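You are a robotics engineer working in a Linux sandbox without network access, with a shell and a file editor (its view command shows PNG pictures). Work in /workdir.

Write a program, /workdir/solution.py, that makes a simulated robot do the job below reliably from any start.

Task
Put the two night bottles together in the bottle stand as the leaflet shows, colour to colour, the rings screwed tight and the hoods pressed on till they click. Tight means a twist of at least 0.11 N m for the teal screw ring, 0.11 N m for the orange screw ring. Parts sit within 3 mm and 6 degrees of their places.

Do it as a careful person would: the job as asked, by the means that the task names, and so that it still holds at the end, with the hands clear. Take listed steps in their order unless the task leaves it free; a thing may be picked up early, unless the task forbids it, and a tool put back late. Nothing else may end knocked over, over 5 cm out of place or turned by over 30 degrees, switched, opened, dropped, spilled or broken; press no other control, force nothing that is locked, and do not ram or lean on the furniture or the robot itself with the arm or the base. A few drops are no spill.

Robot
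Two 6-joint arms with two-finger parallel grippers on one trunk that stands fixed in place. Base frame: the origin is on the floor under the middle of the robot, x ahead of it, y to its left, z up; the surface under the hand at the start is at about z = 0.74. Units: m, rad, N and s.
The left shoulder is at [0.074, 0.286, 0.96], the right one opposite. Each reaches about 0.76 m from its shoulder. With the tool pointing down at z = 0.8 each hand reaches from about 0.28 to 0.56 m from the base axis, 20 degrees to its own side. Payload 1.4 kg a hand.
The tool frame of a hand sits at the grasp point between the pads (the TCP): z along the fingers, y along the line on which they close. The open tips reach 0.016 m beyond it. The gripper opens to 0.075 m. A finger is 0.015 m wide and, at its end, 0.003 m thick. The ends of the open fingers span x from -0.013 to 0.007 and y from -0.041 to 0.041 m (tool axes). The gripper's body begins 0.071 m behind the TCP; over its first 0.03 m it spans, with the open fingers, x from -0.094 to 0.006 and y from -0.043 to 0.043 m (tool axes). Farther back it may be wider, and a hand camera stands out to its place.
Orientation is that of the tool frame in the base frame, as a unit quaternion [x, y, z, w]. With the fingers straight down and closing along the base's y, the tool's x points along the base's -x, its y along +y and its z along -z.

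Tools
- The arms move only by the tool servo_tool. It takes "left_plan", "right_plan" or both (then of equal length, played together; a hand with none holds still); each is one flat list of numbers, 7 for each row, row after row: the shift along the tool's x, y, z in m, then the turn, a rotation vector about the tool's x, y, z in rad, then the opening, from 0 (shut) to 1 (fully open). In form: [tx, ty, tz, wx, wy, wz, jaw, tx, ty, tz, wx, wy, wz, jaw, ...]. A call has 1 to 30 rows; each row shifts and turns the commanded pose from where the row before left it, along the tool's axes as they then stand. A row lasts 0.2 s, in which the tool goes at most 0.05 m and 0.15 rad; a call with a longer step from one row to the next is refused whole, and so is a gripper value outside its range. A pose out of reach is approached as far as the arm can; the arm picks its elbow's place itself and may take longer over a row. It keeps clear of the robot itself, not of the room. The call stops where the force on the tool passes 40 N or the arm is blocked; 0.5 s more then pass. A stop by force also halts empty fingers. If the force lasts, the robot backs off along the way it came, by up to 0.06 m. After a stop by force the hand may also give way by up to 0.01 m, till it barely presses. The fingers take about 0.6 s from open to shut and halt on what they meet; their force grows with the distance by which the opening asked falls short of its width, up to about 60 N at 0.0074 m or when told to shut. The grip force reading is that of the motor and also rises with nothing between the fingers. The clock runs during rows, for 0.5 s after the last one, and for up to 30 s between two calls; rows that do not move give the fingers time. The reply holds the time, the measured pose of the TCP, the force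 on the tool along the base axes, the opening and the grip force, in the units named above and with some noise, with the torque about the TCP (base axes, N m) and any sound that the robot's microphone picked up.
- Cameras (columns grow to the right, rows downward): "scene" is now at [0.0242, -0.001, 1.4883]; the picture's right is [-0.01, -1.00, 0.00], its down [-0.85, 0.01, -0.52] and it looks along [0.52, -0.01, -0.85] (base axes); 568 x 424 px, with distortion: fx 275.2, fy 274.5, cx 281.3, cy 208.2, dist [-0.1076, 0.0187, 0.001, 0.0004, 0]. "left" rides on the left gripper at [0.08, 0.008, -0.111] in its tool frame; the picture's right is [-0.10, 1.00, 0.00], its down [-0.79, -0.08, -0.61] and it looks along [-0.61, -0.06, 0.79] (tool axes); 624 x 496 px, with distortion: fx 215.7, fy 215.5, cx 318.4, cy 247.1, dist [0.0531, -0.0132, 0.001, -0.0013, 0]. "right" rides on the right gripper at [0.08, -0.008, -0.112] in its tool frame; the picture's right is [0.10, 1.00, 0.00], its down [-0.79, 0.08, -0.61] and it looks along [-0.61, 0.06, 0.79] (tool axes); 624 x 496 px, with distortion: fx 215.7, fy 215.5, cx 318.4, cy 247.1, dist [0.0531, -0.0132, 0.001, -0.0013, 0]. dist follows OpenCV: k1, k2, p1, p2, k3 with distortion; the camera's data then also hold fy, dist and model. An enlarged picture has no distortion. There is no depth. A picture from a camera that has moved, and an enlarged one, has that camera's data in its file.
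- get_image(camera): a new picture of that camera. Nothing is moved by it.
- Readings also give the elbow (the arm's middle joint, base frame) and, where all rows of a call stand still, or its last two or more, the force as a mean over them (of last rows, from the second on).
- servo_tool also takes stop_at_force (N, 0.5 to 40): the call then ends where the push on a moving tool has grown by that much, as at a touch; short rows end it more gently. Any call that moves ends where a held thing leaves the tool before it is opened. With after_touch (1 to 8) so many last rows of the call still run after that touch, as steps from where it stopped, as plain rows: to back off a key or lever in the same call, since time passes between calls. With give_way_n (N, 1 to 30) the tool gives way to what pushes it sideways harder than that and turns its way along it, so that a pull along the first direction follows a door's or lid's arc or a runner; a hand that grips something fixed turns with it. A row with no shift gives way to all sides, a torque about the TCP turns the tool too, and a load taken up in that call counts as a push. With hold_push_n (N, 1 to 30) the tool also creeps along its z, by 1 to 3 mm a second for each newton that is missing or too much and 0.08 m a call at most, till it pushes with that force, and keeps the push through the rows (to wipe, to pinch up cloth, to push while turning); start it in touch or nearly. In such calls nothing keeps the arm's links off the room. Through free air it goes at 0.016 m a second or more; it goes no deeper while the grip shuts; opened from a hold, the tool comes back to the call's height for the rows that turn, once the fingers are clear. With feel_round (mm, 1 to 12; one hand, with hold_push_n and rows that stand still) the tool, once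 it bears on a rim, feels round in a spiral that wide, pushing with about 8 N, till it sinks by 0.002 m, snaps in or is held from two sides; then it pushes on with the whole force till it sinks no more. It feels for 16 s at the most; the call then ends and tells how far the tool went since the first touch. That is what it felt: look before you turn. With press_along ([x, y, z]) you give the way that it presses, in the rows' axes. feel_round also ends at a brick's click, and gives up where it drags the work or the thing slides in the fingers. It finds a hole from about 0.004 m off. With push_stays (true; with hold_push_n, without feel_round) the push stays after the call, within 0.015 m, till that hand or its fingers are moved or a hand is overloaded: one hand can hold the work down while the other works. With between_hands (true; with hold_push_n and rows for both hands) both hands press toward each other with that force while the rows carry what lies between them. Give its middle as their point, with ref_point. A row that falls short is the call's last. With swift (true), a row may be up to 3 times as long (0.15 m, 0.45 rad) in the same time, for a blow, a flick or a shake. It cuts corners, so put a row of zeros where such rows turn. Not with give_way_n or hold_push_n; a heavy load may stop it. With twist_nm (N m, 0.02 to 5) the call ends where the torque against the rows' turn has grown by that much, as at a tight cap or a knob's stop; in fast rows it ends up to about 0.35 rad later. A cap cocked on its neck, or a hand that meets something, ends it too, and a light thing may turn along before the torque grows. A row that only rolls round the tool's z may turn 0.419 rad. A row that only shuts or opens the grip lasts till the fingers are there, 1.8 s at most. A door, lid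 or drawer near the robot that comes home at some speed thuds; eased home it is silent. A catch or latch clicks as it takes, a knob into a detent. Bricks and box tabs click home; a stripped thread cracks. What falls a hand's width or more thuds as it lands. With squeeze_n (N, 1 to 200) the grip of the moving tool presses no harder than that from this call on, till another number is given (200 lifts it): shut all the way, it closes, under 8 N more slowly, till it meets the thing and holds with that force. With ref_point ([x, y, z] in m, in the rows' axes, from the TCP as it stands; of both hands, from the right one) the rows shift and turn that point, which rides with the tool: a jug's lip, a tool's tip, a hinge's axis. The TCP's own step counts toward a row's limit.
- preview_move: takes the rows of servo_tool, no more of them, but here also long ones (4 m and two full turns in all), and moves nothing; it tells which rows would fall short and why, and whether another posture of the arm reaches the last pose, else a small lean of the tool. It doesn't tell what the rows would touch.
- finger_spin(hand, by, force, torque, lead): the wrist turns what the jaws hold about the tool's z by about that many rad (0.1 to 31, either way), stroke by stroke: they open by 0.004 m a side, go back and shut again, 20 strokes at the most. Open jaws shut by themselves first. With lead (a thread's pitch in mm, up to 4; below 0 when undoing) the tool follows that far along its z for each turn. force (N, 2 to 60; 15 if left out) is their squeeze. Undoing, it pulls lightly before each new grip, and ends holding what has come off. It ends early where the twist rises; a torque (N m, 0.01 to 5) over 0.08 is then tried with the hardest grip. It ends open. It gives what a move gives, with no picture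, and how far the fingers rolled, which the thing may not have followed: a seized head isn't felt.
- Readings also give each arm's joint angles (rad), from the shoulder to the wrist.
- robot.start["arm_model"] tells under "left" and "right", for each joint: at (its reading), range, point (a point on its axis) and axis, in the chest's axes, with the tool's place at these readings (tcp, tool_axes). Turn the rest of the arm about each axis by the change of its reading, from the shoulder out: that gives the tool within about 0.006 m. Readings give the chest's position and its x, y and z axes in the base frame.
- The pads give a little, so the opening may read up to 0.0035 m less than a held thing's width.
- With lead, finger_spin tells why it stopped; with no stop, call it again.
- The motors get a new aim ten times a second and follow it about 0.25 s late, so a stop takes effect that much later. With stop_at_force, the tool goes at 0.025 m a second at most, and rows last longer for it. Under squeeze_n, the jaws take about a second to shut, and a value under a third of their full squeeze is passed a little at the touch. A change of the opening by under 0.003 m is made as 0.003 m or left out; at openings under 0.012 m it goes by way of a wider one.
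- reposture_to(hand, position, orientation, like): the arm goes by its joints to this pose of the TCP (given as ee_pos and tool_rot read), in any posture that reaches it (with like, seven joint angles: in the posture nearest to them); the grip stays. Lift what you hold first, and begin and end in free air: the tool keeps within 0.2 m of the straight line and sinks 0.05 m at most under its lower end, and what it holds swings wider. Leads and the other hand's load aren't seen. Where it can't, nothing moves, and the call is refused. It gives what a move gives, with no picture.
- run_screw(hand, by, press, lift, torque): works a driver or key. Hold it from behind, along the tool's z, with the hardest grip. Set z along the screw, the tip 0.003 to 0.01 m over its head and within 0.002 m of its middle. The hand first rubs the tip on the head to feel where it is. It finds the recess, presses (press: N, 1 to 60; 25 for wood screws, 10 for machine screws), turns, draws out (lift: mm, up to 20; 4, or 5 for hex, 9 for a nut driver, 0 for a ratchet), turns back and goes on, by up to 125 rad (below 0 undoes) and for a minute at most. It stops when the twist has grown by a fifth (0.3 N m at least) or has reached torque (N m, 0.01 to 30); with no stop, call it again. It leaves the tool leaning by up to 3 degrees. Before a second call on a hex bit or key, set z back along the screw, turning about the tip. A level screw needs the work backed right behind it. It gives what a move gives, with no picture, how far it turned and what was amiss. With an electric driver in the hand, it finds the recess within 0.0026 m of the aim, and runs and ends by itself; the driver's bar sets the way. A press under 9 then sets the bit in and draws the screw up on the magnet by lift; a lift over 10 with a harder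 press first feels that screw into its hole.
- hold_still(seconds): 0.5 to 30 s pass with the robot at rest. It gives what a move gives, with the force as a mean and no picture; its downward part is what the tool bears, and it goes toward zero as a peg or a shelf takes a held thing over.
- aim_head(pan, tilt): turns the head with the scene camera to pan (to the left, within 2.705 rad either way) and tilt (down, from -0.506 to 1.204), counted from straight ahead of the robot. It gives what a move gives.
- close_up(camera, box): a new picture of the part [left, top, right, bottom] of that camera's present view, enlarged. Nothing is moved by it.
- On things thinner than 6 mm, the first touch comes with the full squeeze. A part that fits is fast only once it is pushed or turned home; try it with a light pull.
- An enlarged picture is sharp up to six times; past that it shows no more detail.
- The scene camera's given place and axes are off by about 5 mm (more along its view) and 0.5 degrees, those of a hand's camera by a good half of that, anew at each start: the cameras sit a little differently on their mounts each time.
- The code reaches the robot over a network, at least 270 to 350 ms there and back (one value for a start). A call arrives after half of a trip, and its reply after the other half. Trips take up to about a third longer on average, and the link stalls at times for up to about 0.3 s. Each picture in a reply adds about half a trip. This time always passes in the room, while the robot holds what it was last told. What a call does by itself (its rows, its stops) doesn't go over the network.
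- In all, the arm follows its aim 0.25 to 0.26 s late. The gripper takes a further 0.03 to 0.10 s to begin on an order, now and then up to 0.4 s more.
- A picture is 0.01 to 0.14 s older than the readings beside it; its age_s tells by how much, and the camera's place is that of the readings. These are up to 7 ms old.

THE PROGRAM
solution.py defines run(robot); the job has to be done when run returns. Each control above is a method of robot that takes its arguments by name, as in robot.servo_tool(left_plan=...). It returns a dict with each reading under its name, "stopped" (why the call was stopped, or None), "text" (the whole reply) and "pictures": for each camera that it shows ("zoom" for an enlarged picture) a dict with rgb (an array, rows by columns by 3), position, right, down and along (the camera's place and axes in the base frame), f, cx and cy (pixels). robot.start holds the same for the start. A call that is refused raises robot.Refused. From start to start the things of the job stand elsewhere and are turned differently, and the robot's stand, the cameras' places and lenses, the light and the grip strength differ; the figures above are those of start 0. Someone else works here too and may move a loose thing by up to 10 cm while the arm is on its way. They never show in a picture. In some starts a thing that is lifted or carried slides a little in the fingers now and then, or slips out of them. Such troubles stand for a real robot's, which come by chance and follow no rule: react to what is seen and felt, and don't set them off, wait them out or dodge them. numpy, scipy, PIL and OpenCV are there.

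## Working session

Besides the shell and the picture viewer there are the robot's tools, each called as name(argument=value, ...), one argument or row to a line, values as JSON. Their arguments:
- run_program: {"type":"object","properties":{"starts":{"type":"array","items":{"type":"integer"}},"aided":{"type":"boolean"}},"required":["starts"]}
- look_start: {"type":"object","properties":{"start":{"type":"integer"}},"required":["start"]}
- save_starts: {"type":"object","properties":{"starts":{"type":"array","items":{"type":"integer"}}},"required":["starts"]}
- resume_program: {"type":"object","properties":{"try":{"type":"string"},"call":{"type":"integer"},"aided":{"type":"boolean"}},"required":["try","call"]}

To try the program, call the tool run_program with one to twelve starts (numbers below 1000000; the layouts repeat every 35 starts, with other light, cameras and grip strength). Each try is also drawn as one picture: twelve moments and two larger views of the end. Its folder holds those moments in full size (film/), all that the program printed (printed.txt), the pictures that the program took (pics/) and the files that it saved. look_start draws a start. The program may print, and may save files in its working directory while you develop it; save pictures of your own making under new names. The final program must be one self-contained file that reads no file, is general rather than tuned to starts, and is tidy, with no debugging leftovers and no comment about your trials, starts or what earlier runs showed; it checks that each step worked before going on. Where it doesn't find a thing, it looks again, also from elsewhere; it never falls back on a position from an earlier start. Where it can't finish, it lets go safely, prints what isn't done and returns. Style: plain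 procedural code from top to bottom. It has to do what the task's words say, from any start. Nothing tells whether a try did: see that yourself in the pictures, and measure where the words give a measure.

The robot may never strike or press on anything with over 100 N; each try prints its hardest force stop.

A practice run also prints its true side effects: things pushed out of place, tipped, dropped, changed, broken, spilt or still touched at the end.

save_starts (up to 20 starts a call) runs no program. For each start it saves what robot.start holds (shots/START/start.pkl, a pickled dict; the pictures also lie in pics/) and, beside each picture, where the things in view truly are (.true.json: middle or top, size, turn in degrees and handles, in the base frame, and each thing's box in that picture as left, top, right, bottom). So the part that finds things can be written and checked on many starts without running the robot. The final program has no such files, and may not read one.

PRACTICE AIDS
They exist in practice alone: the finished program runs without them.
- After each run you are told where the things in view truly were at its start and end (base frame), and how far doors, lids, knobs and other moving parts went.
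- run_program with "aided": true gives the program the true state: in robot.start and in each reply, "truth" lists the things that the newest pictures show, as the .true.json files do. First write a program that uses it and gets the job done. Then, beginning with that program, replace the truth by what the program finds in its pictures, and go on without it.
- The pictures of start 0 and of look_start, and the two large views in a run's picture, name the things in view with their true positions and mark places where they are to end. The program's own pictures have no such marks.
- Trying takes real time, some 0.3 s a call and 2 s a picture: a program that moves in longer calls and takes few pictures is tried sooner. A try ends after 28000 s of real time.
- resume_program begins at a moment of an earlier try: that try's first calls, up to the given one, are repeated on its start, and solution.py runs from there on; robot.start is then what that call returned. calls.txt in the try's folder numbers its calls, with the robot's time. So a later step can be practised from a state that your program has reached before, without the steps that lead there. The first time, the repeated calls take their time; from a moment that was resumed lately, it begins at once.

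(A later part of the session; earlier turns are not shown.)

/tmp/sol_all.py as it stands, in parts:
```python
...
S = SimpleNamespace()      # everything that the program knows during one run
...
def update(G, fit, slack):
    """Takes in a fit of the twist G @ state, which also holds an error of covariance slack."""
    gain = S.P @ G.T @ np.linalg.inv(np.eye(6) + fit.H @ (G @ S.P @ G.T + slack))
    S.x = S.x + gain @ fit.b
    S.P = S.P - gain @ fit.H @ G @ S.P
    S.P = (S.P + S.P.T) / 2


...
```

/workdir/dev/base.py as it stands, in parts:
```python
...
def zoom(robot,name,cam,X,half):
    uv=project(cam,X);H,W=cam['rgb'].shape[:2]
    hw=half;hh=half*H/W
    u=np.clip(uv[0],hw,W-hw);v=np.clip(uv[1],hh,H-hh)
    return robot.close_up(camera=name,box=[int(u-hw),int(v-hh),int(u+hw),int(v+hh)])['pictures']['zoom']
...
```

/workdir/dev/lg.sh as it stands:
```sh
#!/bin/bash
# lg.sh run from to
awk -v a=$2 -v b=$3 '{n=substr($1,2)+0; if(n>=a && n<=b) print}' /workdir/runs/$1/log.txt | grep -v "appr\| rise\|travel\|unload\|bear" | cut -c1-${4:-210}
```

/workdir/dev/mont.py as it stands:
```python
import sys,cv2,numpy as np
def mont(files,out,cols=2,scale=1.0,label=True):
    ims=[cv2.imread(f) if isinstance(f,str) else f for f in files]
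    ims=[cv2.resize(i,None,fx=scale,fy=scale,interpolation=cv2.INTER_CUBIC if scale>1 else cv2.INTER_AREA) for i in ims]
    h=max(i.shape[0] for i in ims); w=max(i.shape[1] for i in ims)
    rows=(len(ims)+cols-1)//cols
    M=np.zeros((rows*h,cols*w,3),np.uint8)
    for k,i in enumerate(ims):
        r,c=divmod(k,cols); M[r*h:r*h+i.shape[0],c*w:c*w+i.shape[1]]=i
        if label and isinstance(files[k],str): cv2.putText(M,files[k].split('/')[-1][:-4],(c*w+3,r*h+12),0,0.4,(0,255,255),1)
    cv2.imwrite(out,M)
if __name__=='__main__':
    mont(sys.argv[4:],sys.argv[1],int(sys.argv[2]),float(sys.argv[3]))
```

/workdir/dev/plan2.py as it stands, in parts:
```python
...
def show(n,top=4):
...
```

```bash
cd /workdir && for s in 141 142 144; do echo == $s; dev/lg.sh 050_start$s 230 1100 150 | grep "found\|pick .*\(teat\|hood\)\|PRINT\|put_down\|look 0.0\|seat .*\(teat\|hood\)"; done; echo; dev/lg.sh 050_start140 290 880 150 | grep "found\|pick .*\(teat\|hood\)\|PRINT\|put_down\|look 0.0"; dev/lg.sh 050_start145 250 345 150 | grep "found\|pick .*\(teat\|hood\)\|PRINT\|put_down\|look 0.0"
```

```text
== 141
#238 pick teal teat right teat lean 0 az 20 cost 0.6 open 56.0
#260 seat teal teat cost 0.5
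#263 PRINT practice drop of the teal teat
#272   found teal teat [366.0, -14.4, 759.0] tilt 0 true [358, -19, 759] t0 est-true [8.0, 4.6, -0.0]
#272 pick orange teat left teat lean 28 az 20 cost 1.2 open 56.0
#292 seat orange teat cost 0.5
#295 PRINT practice drop of the orange teat
#310 PRINT the orange teat is not on its tube
#318   found orange teat [458.2, 110.8, 759.0] tilt 0 true [448, 117, 753] t116 est-true [10.2, -6.2, 6.0]
#318 pick teal teat left teat lean 10 az 260 cost 1.3 open 56.0
#337 seat teal teat cost 0.2
#360 pick orange teat left teat lean -15 az 70 cost 1.7 open 56.0
#369  look 0.0 orange teat otea:0.23/1! x  [-0.0, 0.0] true [448, 117, 753] t116 est-true [3.4, -6.2, 6.1]
#369 PRINT the orange teat is not where it should be
#376   found orange teat [455.3, 121.4, 751.7] tilt 116 true [448, 117, 753] t116 est-true [7.3, 4.4, -1.3]
#377 pick orange teat left teat's rim lean 115 az 50 cost 7.1 open 64.0
#397 put_down orange teat
#419   found orange teat [305.4, 283.4, 752.2] tilt 115 true [298, 280, 753] t116 est-true [7.4, 3.4, -0.8]
#420 pick orange teat left teat lean 90 az 300 cost 5.1 open 56.0
#440 seat orange teat cost 3.9
#708 pick teal hood left hood lean 10 az 0 cost 0.4 open 75.0
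#731 seat teal hood cost 0.2
#734 PRINT practice drop of the teal hood
#743   found teal hood [491.3, 317.0, 767.0] tilt 0 true [486, 314, 767] t0 est-true [5.3, 3.0, -0.0]
#743 pick orange hood right hood lean 20 az 0 cost 1.0 open 75.0
#763 seat orange hood cost 0.7
#766 PRINT practice drop of the orange hood
#775   found orange hood [370.2, -273.5, 767.0] tilt 179 true [366, -286, 769] t165 est-true [4.2, 12.5, -2.0]
#776 pick teal hood left hood lean 10 az 0 cost 0.4 open 75.0
#796 seat teal hood cost 0.2
#831 pick orange hood right hood's side lean -120 az 50 cost 6.0 open 75.0
#852 put_down orange hood
#876   found orange hood [438.1, -267.6, 767.4] tilt 108 true [430, -275, 768] t109 est-true [8.1, 7.4, -0.6]
#877 pick orange hood right hood lean 78 az 280 cost 3.6 open 75.0
#896 seat orange hood cost 2.4
#944 PRINT Both bottles are put together.
== 142
#231 pick teal teat left teat lean 20 az 20 cost 0.8 open 56.0
#254 seat teal teat cost 0.4
#257 PRINT practice drop of the teal teat
#266   found teal teat [529.6, 465.7, 759.0] tilt 0 true [540, 480, 759] t0 est-true [-10.4, -14.3, -0.0]
#266 pick orange teat left teat lean 28 az 310 cost 1.1 open 56.0
#287 seat orange teat cost 0.6
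#290 PRINT practice drop of the orange teat
#299   found orange teat [413.2, -77.0, 759.0] tilt 0 true [424, -68, 759] t0 est-true [-10.8, -9.0, 0.0]
#299 pick teal teat left teat lean 20 az 20 cost 0.8 open 56.0
#320 seat teal teat cost 0.4
#349 pick orange teat left teat lean 28 az 310 cost 1.1 open 56.0
#371 seat orange teat cost 0.6
#677 pick teal hood left hood lean 0 az 0 cost 0.7 open 75.0
#699 seat teal hood cost 0.6
#702 PRINT practice drop of the teal hood
#711   found teal hood [667.1, 504.0, 767.0] tilt 0 true [668, 508, 767] t180 est-true [-0.9, -4.0, -0.0]
#711 pick orange hood right hood lean 36 az 0 cost 1.5 open 75.0
#731 seat orange hood cost 0.9
#734 PRINT practice drop of the orange hood
#749  look 0.0 orange hood osoc:0.93/10 obot:0.64/6 orin:0.94/8 ohoo:0.18/4! | obot:0.66/7 ohoo:0.26/8! x [-0.0, 0.1, 94.4] [0.1, -0.0] true [546, -35
#749 PRINT the orange hood is not where it should be
#757   found orange hood [532.6, -361.4, 766.9] tilt 110 true [546, -353, 768] t109 est-true [-13.4, -8.4, -1.1]
#758 pick teal hood left hood lean 43 az 20 cost 2.2 open 75.0
#766  look 0.0 teal hood thoo:0.29/1! x  [0.0, 0.0] true [668, 508, 767] t180 est-true [0.8, -4.1, -0.0]
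#766 PRINT the teal hood is not where it should be
#773   found teal hood [656.7, 493.2, 767.0] tilt 179 true [668, 508, 767] t180 est-true [-11.3, -14.8, -0.0]
#775 pick teal hood left hood's side lean -120 az 340 cost 6.3 open 75.0
#796 put_down teal hood
#821   found teal hood [307.3, 88.3, 766.4] tilt 109 true [316, 97, 768] t109 est-true [-8.7, -8.7, -1.6]
#823 pick orange hood right hood's side lean 110 az 50 cost 4.1 open 75.0
#844 put_down orange hood
#868   found orange hood [334.7, -201.6, 767.0] tilt 108 true [346, -194, 767] t108 est-true [-11.3, -7.6, 0.0]
#870 pick teal hood left hood lean -60 az 280 cost 4.0 open 75.0
#895 seat teal hood cost 2.8
#934 pick orange hood right hood lean 78 az 50 cost 3.6 open 75.0
#956 seat orange hood cost 2.4
#1006 PRINT Both bottles are put together.
== 144
#232 seat teal teat cost 1.1
#235 PRINT practice drop of the teal teat
#250 PRINT the teal teat is not on its tube
#258   found teal teat [509.9, 49.7, 752.6] tilt 113 true [510, 45, 752] t114 est-true [-0.1, 4.7, 0.6]
#259 pick orange teat left teat's rim lean 125 az 310 cost 7.8 open 64.0
#279 put_down orange teat
#303   found orange teat [339.2, -79.4, 752.5] tilt 115 true [338, -84, 753] t116 est-true [1.2, 4.6, -0.5]
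#304 pick orange teat left teat lean 36 az 10 cost 1.8 open 56.0
#339 seat orange teat cost 0.7
#342 PRINT practice drop of the orange teat
#351   found orange teat [635.7, 427.3, 759.0] tilt 0 true [639, 426, 759] t0 est-true [-3.3, 1.3, -0.0]
#352 pick teal teat right teat lean 90 az 300 cost 4.8 open 56.0
#371 seat teal teat cost 3.4
#405 pick orange teat left teat lean 36 az 10 cost 1.5 open 56.0
#430 seat orange teat cost 0.7
#669 pick teal hood left hood lean 0 az 270 cost 0.5 open 75.0
#695 seat teal hood cost 0.3
#698 PRINT practice drop of the teal hood
#707   found teal hood [353.2, 162.8, 766.9] tilt 109 true [353, 160, 768] t109 est-true [0.2, 2.8, -1.1]
#708 pick orange hood left hood lean 20 az 340 cost 1.1 open 75.0
#730 seat orange hood cost 0.4
#733 PRINT practice drop of the orange hood
#742   found orange hood [486.6, -4.5, 767.0] tilt 0 true [491, -8, 767] t0 est-true [-4.4, 3.5, -0.0]
#743 pick teal hood left hood's mouth lean 140 az 310 cost 5.1 open 75.0
#761 put_down teal hood
#784   found teal hood [338.6, -89.8, 766.8] tilt 109 true [338, -94, 768] t109 est-true [0.6, 4.2, -1.2]
#785 pick orange hood left hood lean 20 az 350 cost 1.1 open 75.0
#807 seat orange hood cost 0.4
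#843 pick teal hood right hood lean 78 az 300 cost 3.6 open 75.0
#863 seat teal hood cost 2.4
#909 PRINT Both bottles are put together.

#298 PRINT practice drop of the teal teat
#313 PRINT the teal teat is not on its tube
#321   found teal teat [401.5, 216.0, 752.1] tilt 115 true [404, 212, 753] t116 est-true [-2.5, 4.0, -0.9]
#322 pick orange teat right teat lean 10 az 10 cost 0.5 open 56.0
#345 PRINT practice drop of the orange teat
#361 PRINT the orange teat is not on its tube
#369   found orange teat [447.8, -88.8, 752.4] tilt 115 true [451, -95, 752] t115 est-true [-3.2, 6.2, 0.4]
#371 pick teal teat left teat's rim lean 125 az 250 cost 12.6 open 64.0
#397 put_down teal teat
#419   found teal teat [420.7, 360.9, 752.5] tilt 114 true [424, 358, 752] t115 est-true [-3.3, 2.9, 0.5]
#421 pick orange teat right teat's rim lean 115 az 30 cost 11.5 open 64.0
#441 put_down orange teat
#464   found orange teat [363.0, -220.6, 751.9] tilt 116 true [365, -226, 752] t116 est-true [-2.0, 5.4, -0.1]
#466 pick teal teat left teat lean 78 az 300 cost 10.5 open 56.0
#518 pick orange teat right teat lean 90 az 100 cost 7.7 open 56.0
#807 pick teal hood left hood lean 36 az 350 cost 1.7 open 75.0
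#837 PRINT practice drop of the teal hood
#846   found teal hood [521.9, 112.7, 767.0] tilt 0 true [530, 108, 767] t0 est-true [-8.1, 4.7, -0.0]
#846 pick orange hood right hood lean 20 az 0 cost 0.8 open 75.0
#871 PRINT practice drop of the orange hood
#880   found orange hood [462.1, -264.6, 767.0] tilt 0 true [455, -266, 767] t180 est-true [7.1, 1.4, -0.0]
#880 pick teal hood left hood lean 20 az 330 cost 0.8 open 75.0
#258 PRINT practice drop of the teal teat
#273 PRINT the teal teat is not on its tube
#281   found teal teat [406.4, 69.6, 752.4] tilt 114 true [399, 62, 752] t114 est-true [7.4, 7.6, 0.4]
#282 pick orange teat right teat's rim lean 135 az 90 cost 6.1 open 64.0
#302 put_down orange teat
#325   found orange teat [357.9, -242.5, 752.5] tilt 113 true [350, -251, 752] t114 est-true [7.9, 8.5, 0.5]
#326 pick orange teat right teat lean 90 az 30 cost 4.3 open 56.0
```

```bash
cd /workdir && ls runs/050_start148/o78*.jpg runs/050_start145/o42*.jpg runs/050_start145/o36*.jpg; python - <<'E'
import sys,glob;sys.path.insert(0,'dev')
from mont import mont
import re
L=sorted(glob.glob('runs/050_start148/pics/*zoom.png'),key=lambda f:int(re.findall(r'(\d+)_zoom',f)[0]))
F=['runs/050_start148/o785.jpg','runs/050_start148/o788.jpg','runs/050_start148/o944.jpg','runs/050_start145/o421.jpg','runs/050_start140/o952.jpg','runs/050_start143/o343.jpg']
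import os
mont([f for f in F if os.path.exists(f)],'/tmp/m.png',3,0.9)
E
cat > dev/u145.py <<'E'
from plan2 import *
S.__dict__.update(pickle.load(open('/workdir/runs/050_start145/state_412.pkl','rb')))
show('orange teat',6)
E
cd dev && python u145.py
```

```text
runs/050_start145/o360.jpg
runs/050_start145/o362.jpg
runs/050_start145/o368.jpg
runs/050_start145/o420.jpg
runs/050_start145/o421.jpg
runs/050_start145/o427.jpg
runs/050_start145/o428.jpg
runs/050_start148/o785.jpg
runs/050_start148/o788.jpg
orange teat at [ 0.273 -0.061  0.761] axis [ 0.87 -0.24 -0.44] leaflet [0.692 0.078 0.74 ]
   near: [('teal socket', [0.36, -0.036])]
    teat right lean 90 az 10 slant 34 m 0.89 table -3.7 [-94. -45. -45.] obst -4.6 [-39.  31. -20.]
    teat right lean 90 az 20 slant 41 m 0.78 table -13.9 [-94. -45. -45.] obst 1.6 [-39.  31. -20.]
    teat right lean 90 az 0 slant 29 m 0.75 table 0.3 [ -5. -23.  16.] obst -15.8 [-33.  48. -66.]
    teat right lean 78 az 0 slant 40 m 0.53 table -16.7 [-94. -45. -45.] obst -18.7 [-33.  45. -45.]
    teat right lean 90 az 30 slant 49 m 0.63 table -24.6 [-94. -45. -45.] obst -10.5 [ 111.  -26. -116.]
    teat right lean 78 az 10 slant 44 m 0.70 table -25.1 [-94. -45. -45.] obst -9.0 [-94.  33. -45.]
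    teat's rim right lean -105 az 170 slant 11 m 0.03 table 9.2 [ 6. 28. 16.] obst -9.1 [-94.  50. -45.]
    teat's rim left lean -115 az 120 slant 41 m 0.03 table -4.3 [  6. -28.  16.] obst -14.8 [-94. -50. -45.]
    teat's rim right lean -115 az 160 slant 5 m 0.10 table 10.3 [  6. -28.  16.] obst -16.2 [-94.  54. -66.]
    teat's rim right lean 105 az 0 slant 17 m 0.73 table 5.0 [ -5. -28.  16.] obst -16.7 [-54.  50. -45.]
    teat's rim right lean -105 az 180 slant 17 m 0.07 table 5.0 [ 6. 28. 16.] obst -17.4 [-94.  50. -45.]
    teat's rim right lean 105 az 10 slant 24 m 0.70 table 1.1 [ -5. -28.  16.] obst -19.0 [ 111.  -26. -116.]
    teat's foot right lean -145 az 140 slant 34 m 0.03 table 0.2 [ -5. -28.  16.] obst -49.2 [ -74.  -30. -158.]
    teat's foot left lean -145 az 140 slant 34 m 0.05 table 0.2 [ -5. -28.  16.] obst -49.2 [ -74.  -30. -158.]
    teat's foot right lean -145 az 150 slant 31 m 0.05 table 3.9 [ -5. -28.  16.] obst -51.4 [ -94.   44. -102.]
    teat's foot left lean -145 az 130 slant 39 m 0.06 table -2.9 [ -5. -28.  16.] obst -51.7 [ -74.  -30. -158.]
    teat's foot right lean -145 az 160 slant 29 m 0.06 table 8.0 [ -5. -28.  16.] obst -54.5 [ -94.   44. -102.]
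    teat's foot left lean -145 az 120 slant 44 m 0.07 table -5.5 [ -5. -28.  16.] obst -55.8 [ -74.  -30. -158.]
```

View /tmp/m.png

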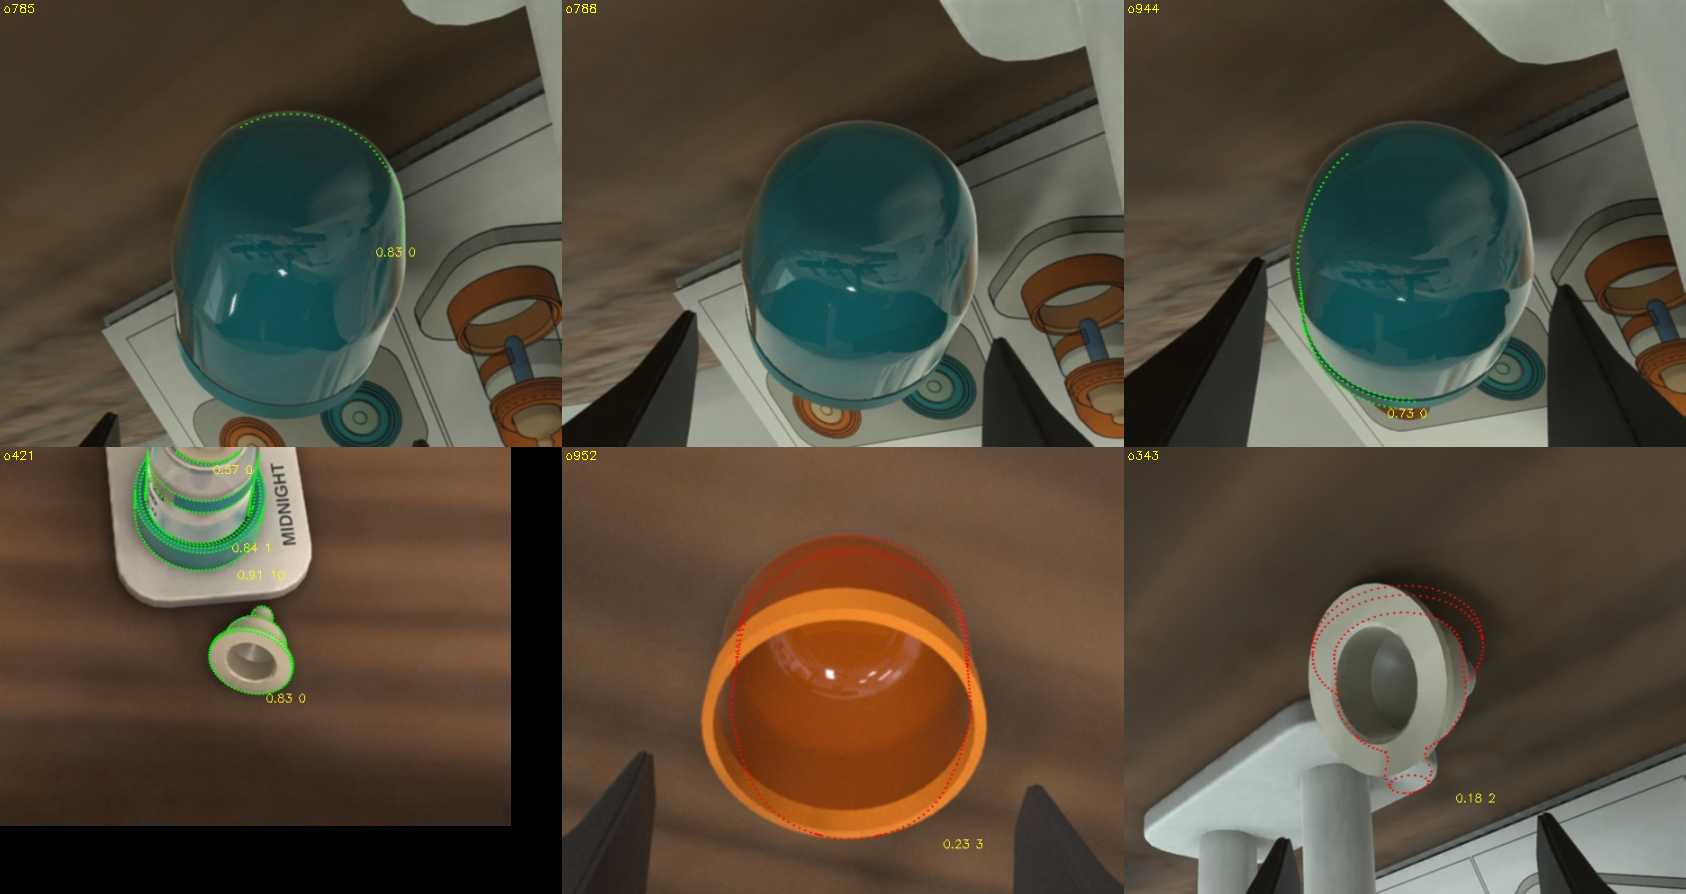

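```bash
cd /workdir; ls; wc -l src/*.py; cat dev/INJECT; cat dev/stub.py
```

```text
dev
pics
runs
shots
solution.py
src
src_v1
src_v2
src_v3
src_v4
src_v5
src_v6
src_v7
start0
v
  194 src/a_geometry.py
  237 src/b_vision.py
  218 src/c_filter.py
  193 src/d_motion.py
  251 src/e_search.py
  261 src/f_plan.py
  588 src/g_steps.py
 1942 total
teat2 hood2
import sys; sys.path.insert(0,'/workdir/dev')
from devrun import run
```

```bash
cd /workdir; cat src/a_*.py src/b_*.py
```

```text
"""Assemble two baby bottles in their stand: bottles, vent tubes, teats, screw rings, hoods.

Every part is a solid of revolution, found by fitting its outline in the pictures. One Kalman
filter holds the parts' poses together with the errors of the cameras and of the arms' readings.
"""
from contextlib import suppress
from functools import cache
from itertools import product
from types import SimpleNamespace

import cv2
import numpy as np
from scipy.spatial import ConvexHull
from scipy.spatial.transform import Rotation

# ---------------------------------------------------------------- dimensions

TABLE = 0.74
TABLE_AREA = (0.18, 0.85), (-0.62, 0.62)
LEAFLET = (0.15, 0.42, 0.26)        # how far it leans back, its width, its height
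UP = np.array([0.0, 0.0, 1.0])
SIDE = {"left": 1, "right": -1}
OTHER = {"left": "right", "right": "left"}
COLOURS = ("teal", "orange")

# Profiles of the parts: (radius, height) in mm, from the foot outwards and up.
PROFILES = {
    "socket": [(28, 12), (33.2, 12), (33.2, 36), (30.8, 36), (28, 33), (28, 12)],
    "bottle": [(0, 0), (25, 0), (27.5, 3), (27.5, 75), (20.5, 85), (20.5, 100), (0, 100)],
    "tube": [(0, 0), (3.3, 0), (5.8, 5), (5.8, 60.5), (16, 60.5), (17.6, 66.5), (21, 66.5), (21, 68.5),
             (11.2, 68.5), (11.2, 77.5), (10, 79), (0, 79)],
    "teat": [(0, 0), (21, 0), (21, 2.5), (15.8, 2.5), (15.4, 16), (12, 21.5), (5, 27), (4.3, 30),
             (5.5, 34), (4.5, 37), (2.5, 38), (0, 38)],
    "ring": [(22.5, 0), (28.5, 0), (28.5, 3.7), (25.3, 3.7), (24.2, 17), (17, 17), (17, 14),
             (22.5, 14), (22.5, 0)],
    "hood": [(0, 0), (29, 0), (29, 7), (28.3, 7.5), (27.3, 30), (24.6, 40), (22, 47), (17.4, 52),
             (12, 54), (0, 54)],
    "sleeve": [(7, 8), (10.6, 8), (10.6, 74), (7, 74), (7, 8)],
}
# The plates under the two sockets and the two sleeves: length, width, thickness, corner radius.
PLATES = {"socket": (0.21, 0.104, 0.012, 0.02), "sleeve": (0.124, 0.06, 0.008, 0.016)}
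SOCKETS_APART = 0.112
# How far a part that is not upright can be tilted when it is at rest (degrees).
TILTS = {"bottle": (90, 180), "tube": (76, 67, 136, 180), "teat": (114, 180), "ring": (180,), "hood": (92, 109, 180)}
CLEAR_ABOVE = {"bottle": 80}        # the glass neck's rim is too faint beside its thread to be of use
PRINTED_LINES = {"bottle": [(27.5, 19), (27.5, 57), (27.5, 70)]}

# The grips: the fingertips' height over the part's foot, its width there, the squeeze in N, and the
# angles between the tool and the part's axis that the part's shape allows.
FROM_ABOVE = np.radians([-30, -15, 0, 10, 20, 28, 36, 43, 48, 51, 58, 68, 78, 90])
ALL_ROUND = np.r_[np.radians([-90, -75, -60, -45]), FROM_ABOVE]
FROM_BELOW = np.radians([-150, -135, -120, -105, 55, 70, 85, 100, 115, 130, 145])
GRIPS = {"bottle": (0.055, 0.055, 25, ALL_ROUND), "tube": (0.0728, 0.0224, 15, FROM_ABOVE),
         "teat": (0.005, 0.0316, 7, FROM_ABOVE), "ring": (0.0078, 0.0503, 15, FROM_ABOVE),
         "hood": (0.014, 0.056, 18, ALL_ROUND), "ring's flange": (-0.006, 0.056, 40, FROM_ABOVE),
         "bottle's foot": (0.025, 0.055, 25, np.kron([1, -1], np.radians([105, 120, 135, 150]))),
         "hood's side": (0.008, 0.057, 18, np.kron([1, -1], np.radians([100, 110, 120]))),
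         "hood's mouth": (0.01, 0.057, 18, np.kron([1, -1], np.radians([130, 140, 150, 165, 180]))),
         "teat's rim": (-0.003, 0.042, 7, np.kron([1, -1], np.radians([105, 115, 125, 135]))),
         "teat's foot": (0.004, 0.042, 7, np.kron([1, -1], np.radians([145, 155, 165]))),
         "ring's rim": (0.003, 0.056, 20, np.radians([-150, -135, -130, 160, 180])),
         "tube's stem": (0.026, 0.0116, 15, np.r_[np.radians([-75, -60, -52, -45, -38]), FROM_BELOW]),
         "tube's neck": (0.04, 0.0116, 15, np.radians([-135, -120, -105, -90, -75, 115, 130, 145])),
         "tube's end": (0.008, 0.0116, 15, np.r_[np.radians([-90, -45, -38, -30, 30, 37, 45]), FROM_BELOW])}
# These are good for moving a part, not for fitting it.
SPARE_GRIPS = {"bottle": ("bottle's foot",), "tube": ("tube's stem", "tube's neck", "tube's end"),
               "teat": ("teat's rim", "teat's foot"), "ring": ("ring's rim",), "hood": ("hood's side", "hood's mouth")}
# Tilts (degrees) at which a part can be left on the table, each with the ways of letting it go for that:
# at what tilt, and how high over the table.
RELEASES = {"bottle": {0: [(0, 0)], 90: [(90, 0)]}, "tube": {76: [(76, 0), (92, 0)]},
            "teat": {0: [(0, 0), (35, 0)], 114: [(114, 0)]}, "ring": {0: [(0, 0), (45, 0), (60, 0.052), (55, 0.07)]},
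            "hood": {0: [(0, 0), (25, 0)], 92: [(92, 0)], 109: [(109, 0)]}}
SOFT = ("bottle", "teat", "hood")
# Where a part goes, in the leaflet's order: onto what, its foot's height over that one's foot, how far
# it reaches over what is there, and how much of that way is a close fit.
SEATS = {"bottle": ("socket", 0.012, 0.024, 0.024), "tube": ("bottle", 0.0335, 0.0665, 0.007),
         "teat": ("bottle", 0.102, 0.011, 0.011), "ring": ("bottle", 0.0955, 0.045, 0.01),
         "hood": ("bottle", 0.095, 0.045, 0.014)}
SITS_RIGHT = np.array([0.003, 0.0025, 0.08])    # how far a part may be off its seat: aside, upwards, and in tilt
THREAD_PITCH, TIGHT_HEIGHT = 0.004, 0.091
MOST_ATTEMPTS = 10                  # at any one part

# The arm: link lengths (m), joint ranges (rad), and the hand camera's place in the tool frame.
UPPER_ARM, FOREARM, FOREARM_BEND = 0.264, np.hypot(0.245, 0.06), np.arctan2(0.06, 0.245)
WRIST_LINK, WRIST_TO_TCP = 0.074, np.array([0.044, 0.0, 0.1663])
JOINT_LOW = np.array([-2.58, -1.536, 0.035, -1.536, 0.035, -2.059])
JOINT_HIGH = np.array([1.3, 2.059, 3.054, 1.536, 3.107, 2.059])     # the first keeps the arm off the head's mast
JOINT_STIFFNESS = np.array([300, 460, 370, 16, 10, 10])     # N m per rad
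OPEN = 0.075

# The gripper as convex pieces, each a list of slabs (z, x from, x to, y from, y to) in mm.
# A finger's y counts outwards from its pad.
FINGER_PIECES = [[(16, -5, 6.5, 0, 2.7), (-12, -30, 6.5, 0, 7.7)],
                 [(-12, -30, 6.5, 0, 7.7), (-36, -58, 7, 0, 18)],
                 [(-36, -58, 7, 0, 18), (-45, -94, 7, 0, 25), (-66, -94, 7, 0, 28)]]
BODY_PIECES = [[(-57, -94, 6, -44, 44), (-102, -94, 6, -44, 44)],
               [(-102, -74, -14, -30, 30), (-200, -74, -14, -30, 30)],
               [(-105, -15, 80, -12, 12), (-125, -15, 80, -12, 12)],
               [(-98, 92, 97, -26, 26), (-116, 68, 111, -26, 26), (-142, 68, 78, -26, 26)]]
# A finger's outline as the hand's camera sees it.
FINGER_OUTLINE = np.array([(-29.8, 0.8, -12.3), (-14.4, -0.1, 4.8), (-4.6, 0, 15.6), (5.5, 0, 15.5),
                           (6.1, 2.7, 16.1), (6.3, 7.6, -11.9), (6.6, 15.4, -31.4)]) / 1000

S = SimpleNamespace()      # everything that the program knows during one run


# ---------------------------------------------------------------- rotations and kinematics

def unit(v):
    return v / (np.linalg.norm(v, axis=-1, keepdims=True) + 1e-12)


def rot(vector):
    return cv2.Rodrigues(np.asarray(vector, float))[0]


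def rotvec(R):
    return Rotation.from_matrix(R).as_rotvec()


def turn_onto(a, b):
    """The smallest rotation that takes direction a to direction b."""
    axis = np.cross(a, b)
    return rot(unit(axis) * np.arctan2(np.linalg.norm(axis), a @ b))


def about(point, R=np.eye(3)):
    """Maps a shift and a turn about point, in the axes R, to a twist about the base origin."""
    M = np.kron(np.eye(2), R)
    M[:3, 3:] = np.cross(point, R.T).T
    return M


def tool_axes(azimuth, lean):
    """Tool orientation with level jaws, the fingers leaning from straight down towards azimuth."""
    azimuth, lean = np.broadcast_arrays(np.asarray(azimuth, float), np.asarray(lean, float))
    ca, sa, cl, sl = np.cos(azimuth), np.sin(azimuth), np.cos(lean), np.sin(lean)
    return np.stack([np.stack([-ca * cl, -sa * cl, -sl], -1), np.stack([-sa, ca, 0 * ca], -1),
                     np.stack([ca * sl, sa * sl, -cl], -1)], -1)


def shoulder(hand):
    return np.array([0.06, 0.3 * SIDE[hand], 0.96])


def solve_arm(hand, p, R):
    """Joint angles for tool poses (any leading shape), and the length that the arm has to spare."""
    side, z = SIDE[hand], R[..., 2]
    wrist = p - R @ WRIST_TO_TCP - shoulder(hand)
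    yaw = np.arctan2(wrist[..., 1], wrist[..., 0])
    out = np.stack([np.cos(yaw), np.sin(yaw), 0 * yaw], -1)
    pitch = np.arctan2((z * out).sum(-1), z[..., 2]) % (2 * np.pi)
    u = np.hypot(wrist[..., 0], wrist[..., 1]) - 0.02 - WRIST_LINK * np.sin(pitch)
    v = wrist[..., 2] - WRIST_LINK * np.cos(pitch)
    span = np.hypot(u, v)
    bend = np.arccos(np.clip((span ** 2 - UPPER_ARM ** 2 - FOREARM ** 2) / (2 * UPPER_ARM * FOREARM), -1, 1))
    lift = np.arctan2(u, v) - np.arctan2(FOREARM * np.sin(bend), UPPER_ARM + FOREARM * np.cos(bend))
    elbow = bend + FOREARM_BEND
    swing = np.pi / 2 + side * np.arcsin(np.clip((z * np.cross(UP, out)).sum(-1), -1, 1))
    zero = np.cos(pitch)[..., None] * out - np.sin(pitch)[..., None] * UP
    roll = -side * np.arctan2((R[..., 0] * np.cross(z, zero)).sum(-1), (R[..., 0] * zero).sum(-1))
    return np.stack([-side * yaw, lift, elbow, pitch - lift - elbow, swing, roll], -1), UPPER_ARM + FOREARM - span


def arm_frames(hand, q):
    """A point on each joint's axis, the axes, and the tool pose for joint angles q."""
    side = SIDE[hand]
    out = np.array([np.cos(q[0]), -side * np.sin(q[0]), 0.0])
    across = np.cross(UP, out)
    pitch = q[1] + q[2] + q[3]
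    upper, fore, link, zero = (np.sin(a) * out + np.cos(a) * UP
                               for a in (q[1], q[1] + q[2] - FOREARM_BEND, pitch, pitch + np.pi / 2))
    points = np.cumsum([shoulder(hand), 0.02 * out, UPPER_ARM * upper, FOREARM * fore,
                        WRIST_LINK * link, np.zeros(3)], axis=0)
    z = np.sin(q[4]) * link - side * np.cos(q[4]) * across
    x = np.cos(q[5]) * zero - side * np.sin(q[5]) * np.cross(z, zero)
    R = np.stack([x, np.cross(z, x), z], -1)
    axes = np.array([-side * UP, across, across, across, -side * zero, -side * z])
    return points, axes, points[5] + R @ WRIST_TO_TCP, R


def slab_corners(slabs):
    return np.array([(x, y, z) for z, x0, x1, y0, y1 in slabs for x in (x0, x1) for y in (y0, y1)]) / 1000


@cache
def gripper_faces(opening):
    """Face equations of the gripper's convex pieces in the tool frame."""
    pieces = [slab_corners(slabs) for slabs in BODY_PIECES]
    pieces += [(slab_corners(slabs) + [0, opening / 2, 0]) * [1, side, 1]
               for slabs in FINGER_PIECES for side in (1, -1)]
    return [ConvexHull(piece).equations for piece in pieces]


# ---------------------------------------------------------------- pictures

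def make_view(camera, picture):
    """A picture with its camera model, as read, and its colour gradients."""
    u, _, vt = np.linalg.svd(np.stack([picture["right"], picture["down"], picture["along"]], -1))
    rgb = cv2.GaussianBlur(picture["rgb"].astype(np.float32), (0, 0), 0.8)
    red, green, blue = np.moveaxis(rgb / np.float32(0.8 * np.median(rgb[::4, ::4]) + 40), -1, 0)
    opponent = np.dstack([(red + green + blue) * 0.23, (red - green) * 1.3, (red + green) / 2 - blue])
    return SimpleNamespace(
        camera=camera, read=(np.array(picture["position"], float), u @ vt), rgb=rgb,
        f=np.array([picture["f"], picture.get("fy", picture["f"])]), c=np.array([picture["cx"], picture["cy"]]),
        dist=np.array(picture.get("dist", np.zeros(5))), size=np.array(rgb.shape[1::-1]),
        gx=cv2.Sobel(opponent, cv2.CV_32F, 1, 0, scale=0.125), gy=cv2.Sobel(opponent, cv2.CV_32F, 0, 1, scale=0.125))


def project(view, X):
    Y = (X - view.p) @ view.R
    depth = np.maximum(Y[..., 2], 1e-3)
    x, y = Y[..., 0] / depth, Y[..., 1] / depth
    k1, k2, p1, p2, k3 = view.dist
    r2 = np.minimum(x * x + y * y, 4.0)
    k = 1 + r2 * (k1 + r2 * (k2 + r2 * k3))
    return np.stack([x * k + 2 * p1 * x * y + p2 * (r2 + 2 * x * x),
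                     y * k + p1 * (r2 + 2 * y * y) + 2 * p2 * x * y], -1) * view.f + view.c


def in_picture(view, X, border=4):
    uv = project(view, X)
    return (unit(X - view.p) @ view.R[:, 2] > 0.5) & np.all((uv > border) & (uv < view.size - 1 - border), -1)


def sample(image, uv):
    """Image values at pixels uv, an array of shape (rows, columns, 2)."""
    uv = uv.astype(np.float32)
    return cv2.remap(image, uv[..., 0], uv[..., 1], cv2.INTER_LINEAR)


def edge_strength(view, uv, normal):
    gradient = sample(view.gx, uv) * normal[..., :1] + sample(view.gy, uv) * normal[..., 1:]
    return np.sqrt(np.einsum("...i,...i", gradient, gradient))


def nearest_edges(view, uv, normal, reach):
    """For each outline point: how far along its normal the likeliest edge lies, and how clear it is."""
    steps = np.arange(-np.ceil(2.5 * reach + 1), np.ceil(2.5 * reach + 1) + 0.1, 0.5)
    g = edge_strength(view, uv[:, None] + normal[:, None] * steps[:, None], normal[:, None])
    peak = (g[:, 1:-1] >= g[:, :-2]) & (g[:, 1:-1] > g[:, 2:])
    score = peak * np.minimum(g[:, 1:-1], 0.06) * np.exp(-0.5 * (steps[1:-1] / reach) ** 2)
    best = score.argmax(1) + 1
    mass = np.exp(-0.5 * (steps - steps[best][:, None]) ** 2) * g ** 2
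    clear = np.clip((g[np.arange(len(g)), best] - 0.008) / 0.025, 0, 1) * (score.max(1) > 0)
    return (mass * steps).sum(1) / (mass.sum(1) + 1e-12), clear


# ---------------------------------------------------------------- outlines of the parts

def make_shape(kind):
    corners = np.array(PROFILES[kind], float) / 1000
    sides = np.diff(corners, axis=0)
    solid = np.zeros((440, 160), np.uint8)          # the cross-section, at 0.25 mm a cell
    cv2.fillPoly(solid, [np.round(corners * 64000).astype(np.int32)], 1, shift=4)
    skin = [(r * np.cos(a), r * np.sin(a), h) for corner, side in zip(corners, sides)
            for r, h in np.linspace(corner, corner + side, int(np.linalg.norm(side) / 0.002) + 1, endpoint=False)
            for a in np.linspace(0, 2 * np.pi, int(np.pi * r / 0.001) + 1, endpoint=False)]
    padded = np.pad(solid, ((160, 160), (0, 160)))
    outside, inside = (cv2.distanceTransform(cells, cv2.DIST_L2, 5)[::4, ::4] / 4000 for cells in (1 - padded, padded))
    return SimpleNamespace(distance=outside - inside,
                           corners=corners, sides=sides, skin=np.array(skin), normals=unit(sides[:, ::-1] * [1, -1]),
                           solid=cv2.erode(solid, np.ones((3, 3), np.uint8)) > 0,
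                           lines=np.array(PRINTED_LINES.get(kind, [])) / 1000, clear=CLEAR_ABOVE.get(kind, 999) / 1000,
                           radius=corners[:, 0].max(), height=corners[:, 1].max())


SHAPES = {kind: make_shape(kind) for kind in PROFILES}


def hidden_by(shape, points, eye):
    """Which points the shape hides from the eye; all in the shape's frame."""
    way = unit(eye - points)
    to_middle = UP * shape.height / 2 - points
    along = (to_middle * way).sum(-1)
    bound = np.hypot(shape.radius, shape.height / 2)
    near = (np.linalg.norm(np.cross(to_middle, way), axis=-1) < bound) & (along > -bound)
    steps = np.maximum(along[near, None] - bound, 0) + np.arange(0.0012, 2 * bound, 0.0012)
    Y = (points[near, None] + way[near, None] * steps[..., None]) * 4000
    r, h = (np.hypot(Y[..., 0], Y[..., 1]) + 0.8).astype(int), np.round(Y[..., 2]).astype(int)
    hidden = np.zeros(len(points), bool)
    hidden[near] = (shape.solid[np.clip(h, 0, 439), np.minimum(r, 159)] & (h >= 0)).any(1)
    return hidden


def outline(shape, eye, step):
    """Points and tangents of the silhouette and the creases that the eye sees, in the shape's frame."""
    distance, bearing = np.hypot(eye[0], eye[1]) + 1e-9, np.arctan2(eye[1], eye[0])
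    rows = []                                       # radius, height, angle, tangent (out, round, up)
    for i, ((r, h), side, normal) in enumerate(zip(shape.corners, shape.sides, shape.normals)):
        length = np.linalg.norm(side)
        if abs(normal[0]) > 1e-3 and length > 0.0012:
            cosine = (r - normal[1] * (eye[2] - h) / normal[0]) / distance
            count = max(1, int(length / step))
            if abs(cosine) < 1:
                rows += [(r + side[0] * t, h + side[1] * t, sign * np.arccos(cosine), side[0], 0, side[1])
                         for t in (np.arange(count) + 0.5) / count for sign in (1, -1)]
        if r > 0 and h < shape.clear:
            before = shape.normals[i - 1]
            angles = np.linspace(0, 2 * np.pi, max(8, int(2 * np.pi * r / step)), endpoint=False)
            a, b = (n[0] * (distance * np.cos(angles) - r) + n[1] * (eye[2] - h) > 0 for n in (before, normal))
            convex = before[0] * normal[1] > before[1] * normal[0]
            shown = ((a != b) & convex) | (a & b & (before @ normal < 0.75))
            rows += [(r, h, angle, 0, 1, 0) for angle in angles[shown]]
    rows += [(r, h, angle, 0, 1, 0) for r, h in shape.lines for angle in np.arange(-1.2, 1.2, step / r)]
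    rows = np.array(rows)
    out = np.stack([np.cos(rows[:, 2] + bearing), np.sin(rows[:, 2] + bearing), np.zeros(len(rows))], -1)
    points = rows[:, :1] * out + rows[:, 1:2] * UP
    tangents = unit(rows[:, 3:4] * out + rows[:, 4:5] * np.cross(UP, out) + rows[:, 5:] * UP)
    seen = ~hidden_by(shape, points, eye)
    return points[seen], tangents[seen]


def hidden_by_gripper(p, R, opening, points, eye, own_camera):
    """Which points a gripper at pose p, R hides from the eye."""
    start, end, margin = (points - p) @ R, (eye - p) @ R, 0.0015 if own_camera else 0.006
    hidden = np.zeros(len(points), bool)
    faces = gripper_faces(round(opening, 3))
    for piece in faces[:2] + faces[4:] if own_camera else faces:
        a, b = (at @ piece[:, :3].T + piece[:, 3] - margin for at in (start, end))
        t = a / (a - b + 1e-12)
        hidden |= np.where(a > b, t, 0).max(1) < np.minimum(np.where(a < b, t, 1).min(1), 1)
    return hidden


def hidden_by_arm(hand, points, eye, own_camera):
    """Which points a hand, or its arm, hides from the eye."""
    hidden = hidden_by_gripper(*frame(hand)[:2], S.reply[hand + "_opening"], points, eye, own_camera)
    if not own_camera:
        way = unit(eye - points)
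        for ball in arm_balls(hand, S.arms[hand].joints):
            hidden |= (np.linalg.norm(np.cross(ball - points, way), axis=1) < 0.055) & \
                      (np.linalg.norm(ball - eye) < np.linalg.norm(points - eye, axis=1))
    return hidden


def arm_balls(hand, q):
    """Centres of balls of about 5 cm radius that cover the arm from the shoulder to the wrist."""
    points, axes, _, _ = arm_frames(hand, q)
    return np.vstack([np.linspace(points[1], points[2], 6), np.linspace(points[2], points[3], 6)[1:],
                      (points[3] + points[4]) / 2, points[4] + 0.04 * SIDE[hand] * axes[4]])


def squash(name):
    """How the jaws deform a soft part that they hold."""
    part = S.parts[name]
    if not (part.known and part.parent in SIDE and part.kind in SOFT):
        return np.eye(3)
    across = frame(part.parent)[1][:, 1]
    share = np.clip((S.reply[part.parent + "_opening"] + 0.0004) / GRIPS[part.kind][1], 0.6, 1)
    return np.eye(3) - (1 - share) * np.outer(across, across)


def visible_outline(view, name, p, R):
    """The outline of a part at pose p, R, without what other things hide, and the share that is left."""
    shape = SHAPES[S.parts[name].kind]
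    step = np.clip(4 * np.linalg.norm(p - view.p) / view.f[0], 0.0015, 0.004)
    M = squash(name) @ R
    points, tangents = outline(shape, np.linalg.solve(M, view.p - p), step)
    points, tangents = p + points @ M.T, tangents @ M.T
    seen = in_picture(view, points)
    for other, part in S.parts.items():
        if other != name and located(other) and seen.any():
            po, Ro, _ = frame(other)
            seen[seen] = ~hidden_by(SHAPES[part.kind], (points[seen] - po) @ Ro, (view.p - po) @ Ro)
    for hand in SIDE:
        if seen.any():
            seen[seen] = ~hidden_by_arm(hand, points[seen], view.p, hand == view.camera)
    return points[seen], tangents[seen], seen.mean()


def outline_in_picture(view, points, tangents):
    """Pixels, edge normals, and each pixel's movement per twist of the points about the base origin."""
    uv = project(view, points)
    slope = np.stack([project(view, points + 1e-5 * axis) - uv for axis in np.eye(3)], -1) / 1e-5
    along = unit(np.einsum("nij,nj->ni", slope, tangents))
    return uv, along[:, ::-1] * [1, -1], np.concatenate([slope, np.cross(points[:, None], slope)], -1)


def best_shift(view, uv, normal, spread):
    """The shift of an outline, of covariance spread in pixels, that lays it best on the picture's edges."""
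    reach = np.minimum(3.5 * np.sqrt(np.diag(spread)) + 1.5, 90)
    step = 1.5 if reach.max() < 45 else 2.2
    grid = np.stack(np.meshgrid(*(np.arange(-(r // step), r // step + 1) * step for r in reach)), -1).reshape(-1, 2)
    cost = np.einsum("ni,ij,nj->n", grid, np.linalg.inv(spread + np.eye(2)), grid)
    grid, cost = grid[cost < 13], cost[cost < 13]
    every = max(1, len(uv) // 90)
    strength = edge_strength(view, uv[None, ::every] + grid[:, None], normal[None, ::every])
    return grid[np.argmax(np.minimum(strength / 0.05, 1).mean(1) - 0.004 * cost)]


def moved(twist, points, pivot):
    """Points after a twist about the base origin, applied as a true rotation about the pivot."""
    return pivot + twist[:3] + np.cross(twist[3:], pivot) + (points - pivot) @ rot(twist[3:]).T


def fit_outline(view, trace, pivot, spread):
    """Fits the outline trace(twist) to the picture, for a twist of prior covariance spread.

    Returns the twist, its information matrix and vector from the picture alone, and the share of
    the outline that lies on edges."""
    twist = np.zeros(6)
    points, tangents = trace(twist)
    if len(points) < 12:
        return None
    uv, normal, motion = outline_in_picture(view, points, tangents)
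    middle = motion.mean(0)
    in_pixels = middle @ spread @ middle.T
    twist = spread @ middle.T @ np.linalg.solve(in_pixels + 0.25 * np.eye(2), best_shift(view, uv, normal, in_pixels))
    rest = spread - spread @ middle.T @ np.linalg.solve(in_pixels + np.eye(2), middle @ spread)
    wide = np.clip(np.sqrt(np.einsum("nij,jk,nik->n", motion, rest, motion).max()), 1.5, 6)
    prior = np.linalg.inv(spread)
    for number, reach in enumerate(np.geomspace(wide, 1.0, 6)):
        if number in (0, 3):
            base = twist
            traced, tangents = trace(base)
            if len(traced) < 12:
                return None
        points = moved(twist - base, traced, pivot)
        uv, normal, motion = outline_in_picture(view, points, tangents)
        J = np.einsum("ni,nij->nj", normal, motion)
        offset, clear = nearest_edges(view, uv, normal, reach)
        target = offset + J @ twist
        for _ in range(4):
            weight = clear / (1 + ((target - J @ twist) / (0.7 * reach)) ** 2) ** 2 / max(1.0, reach / 1.5) ** 2
            H, b = J.T @ (J * weight[:, None]), J.T @ (weight * target)
            twist = np.linalg.solve(H + prior, b)
    return SimpleNamespace(twist=twist, H=H, b=b, count=len(points), uv=uv,
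                           quality=np.mean(clear * (np.abs(target - J @ twist) < 1.0)))
```

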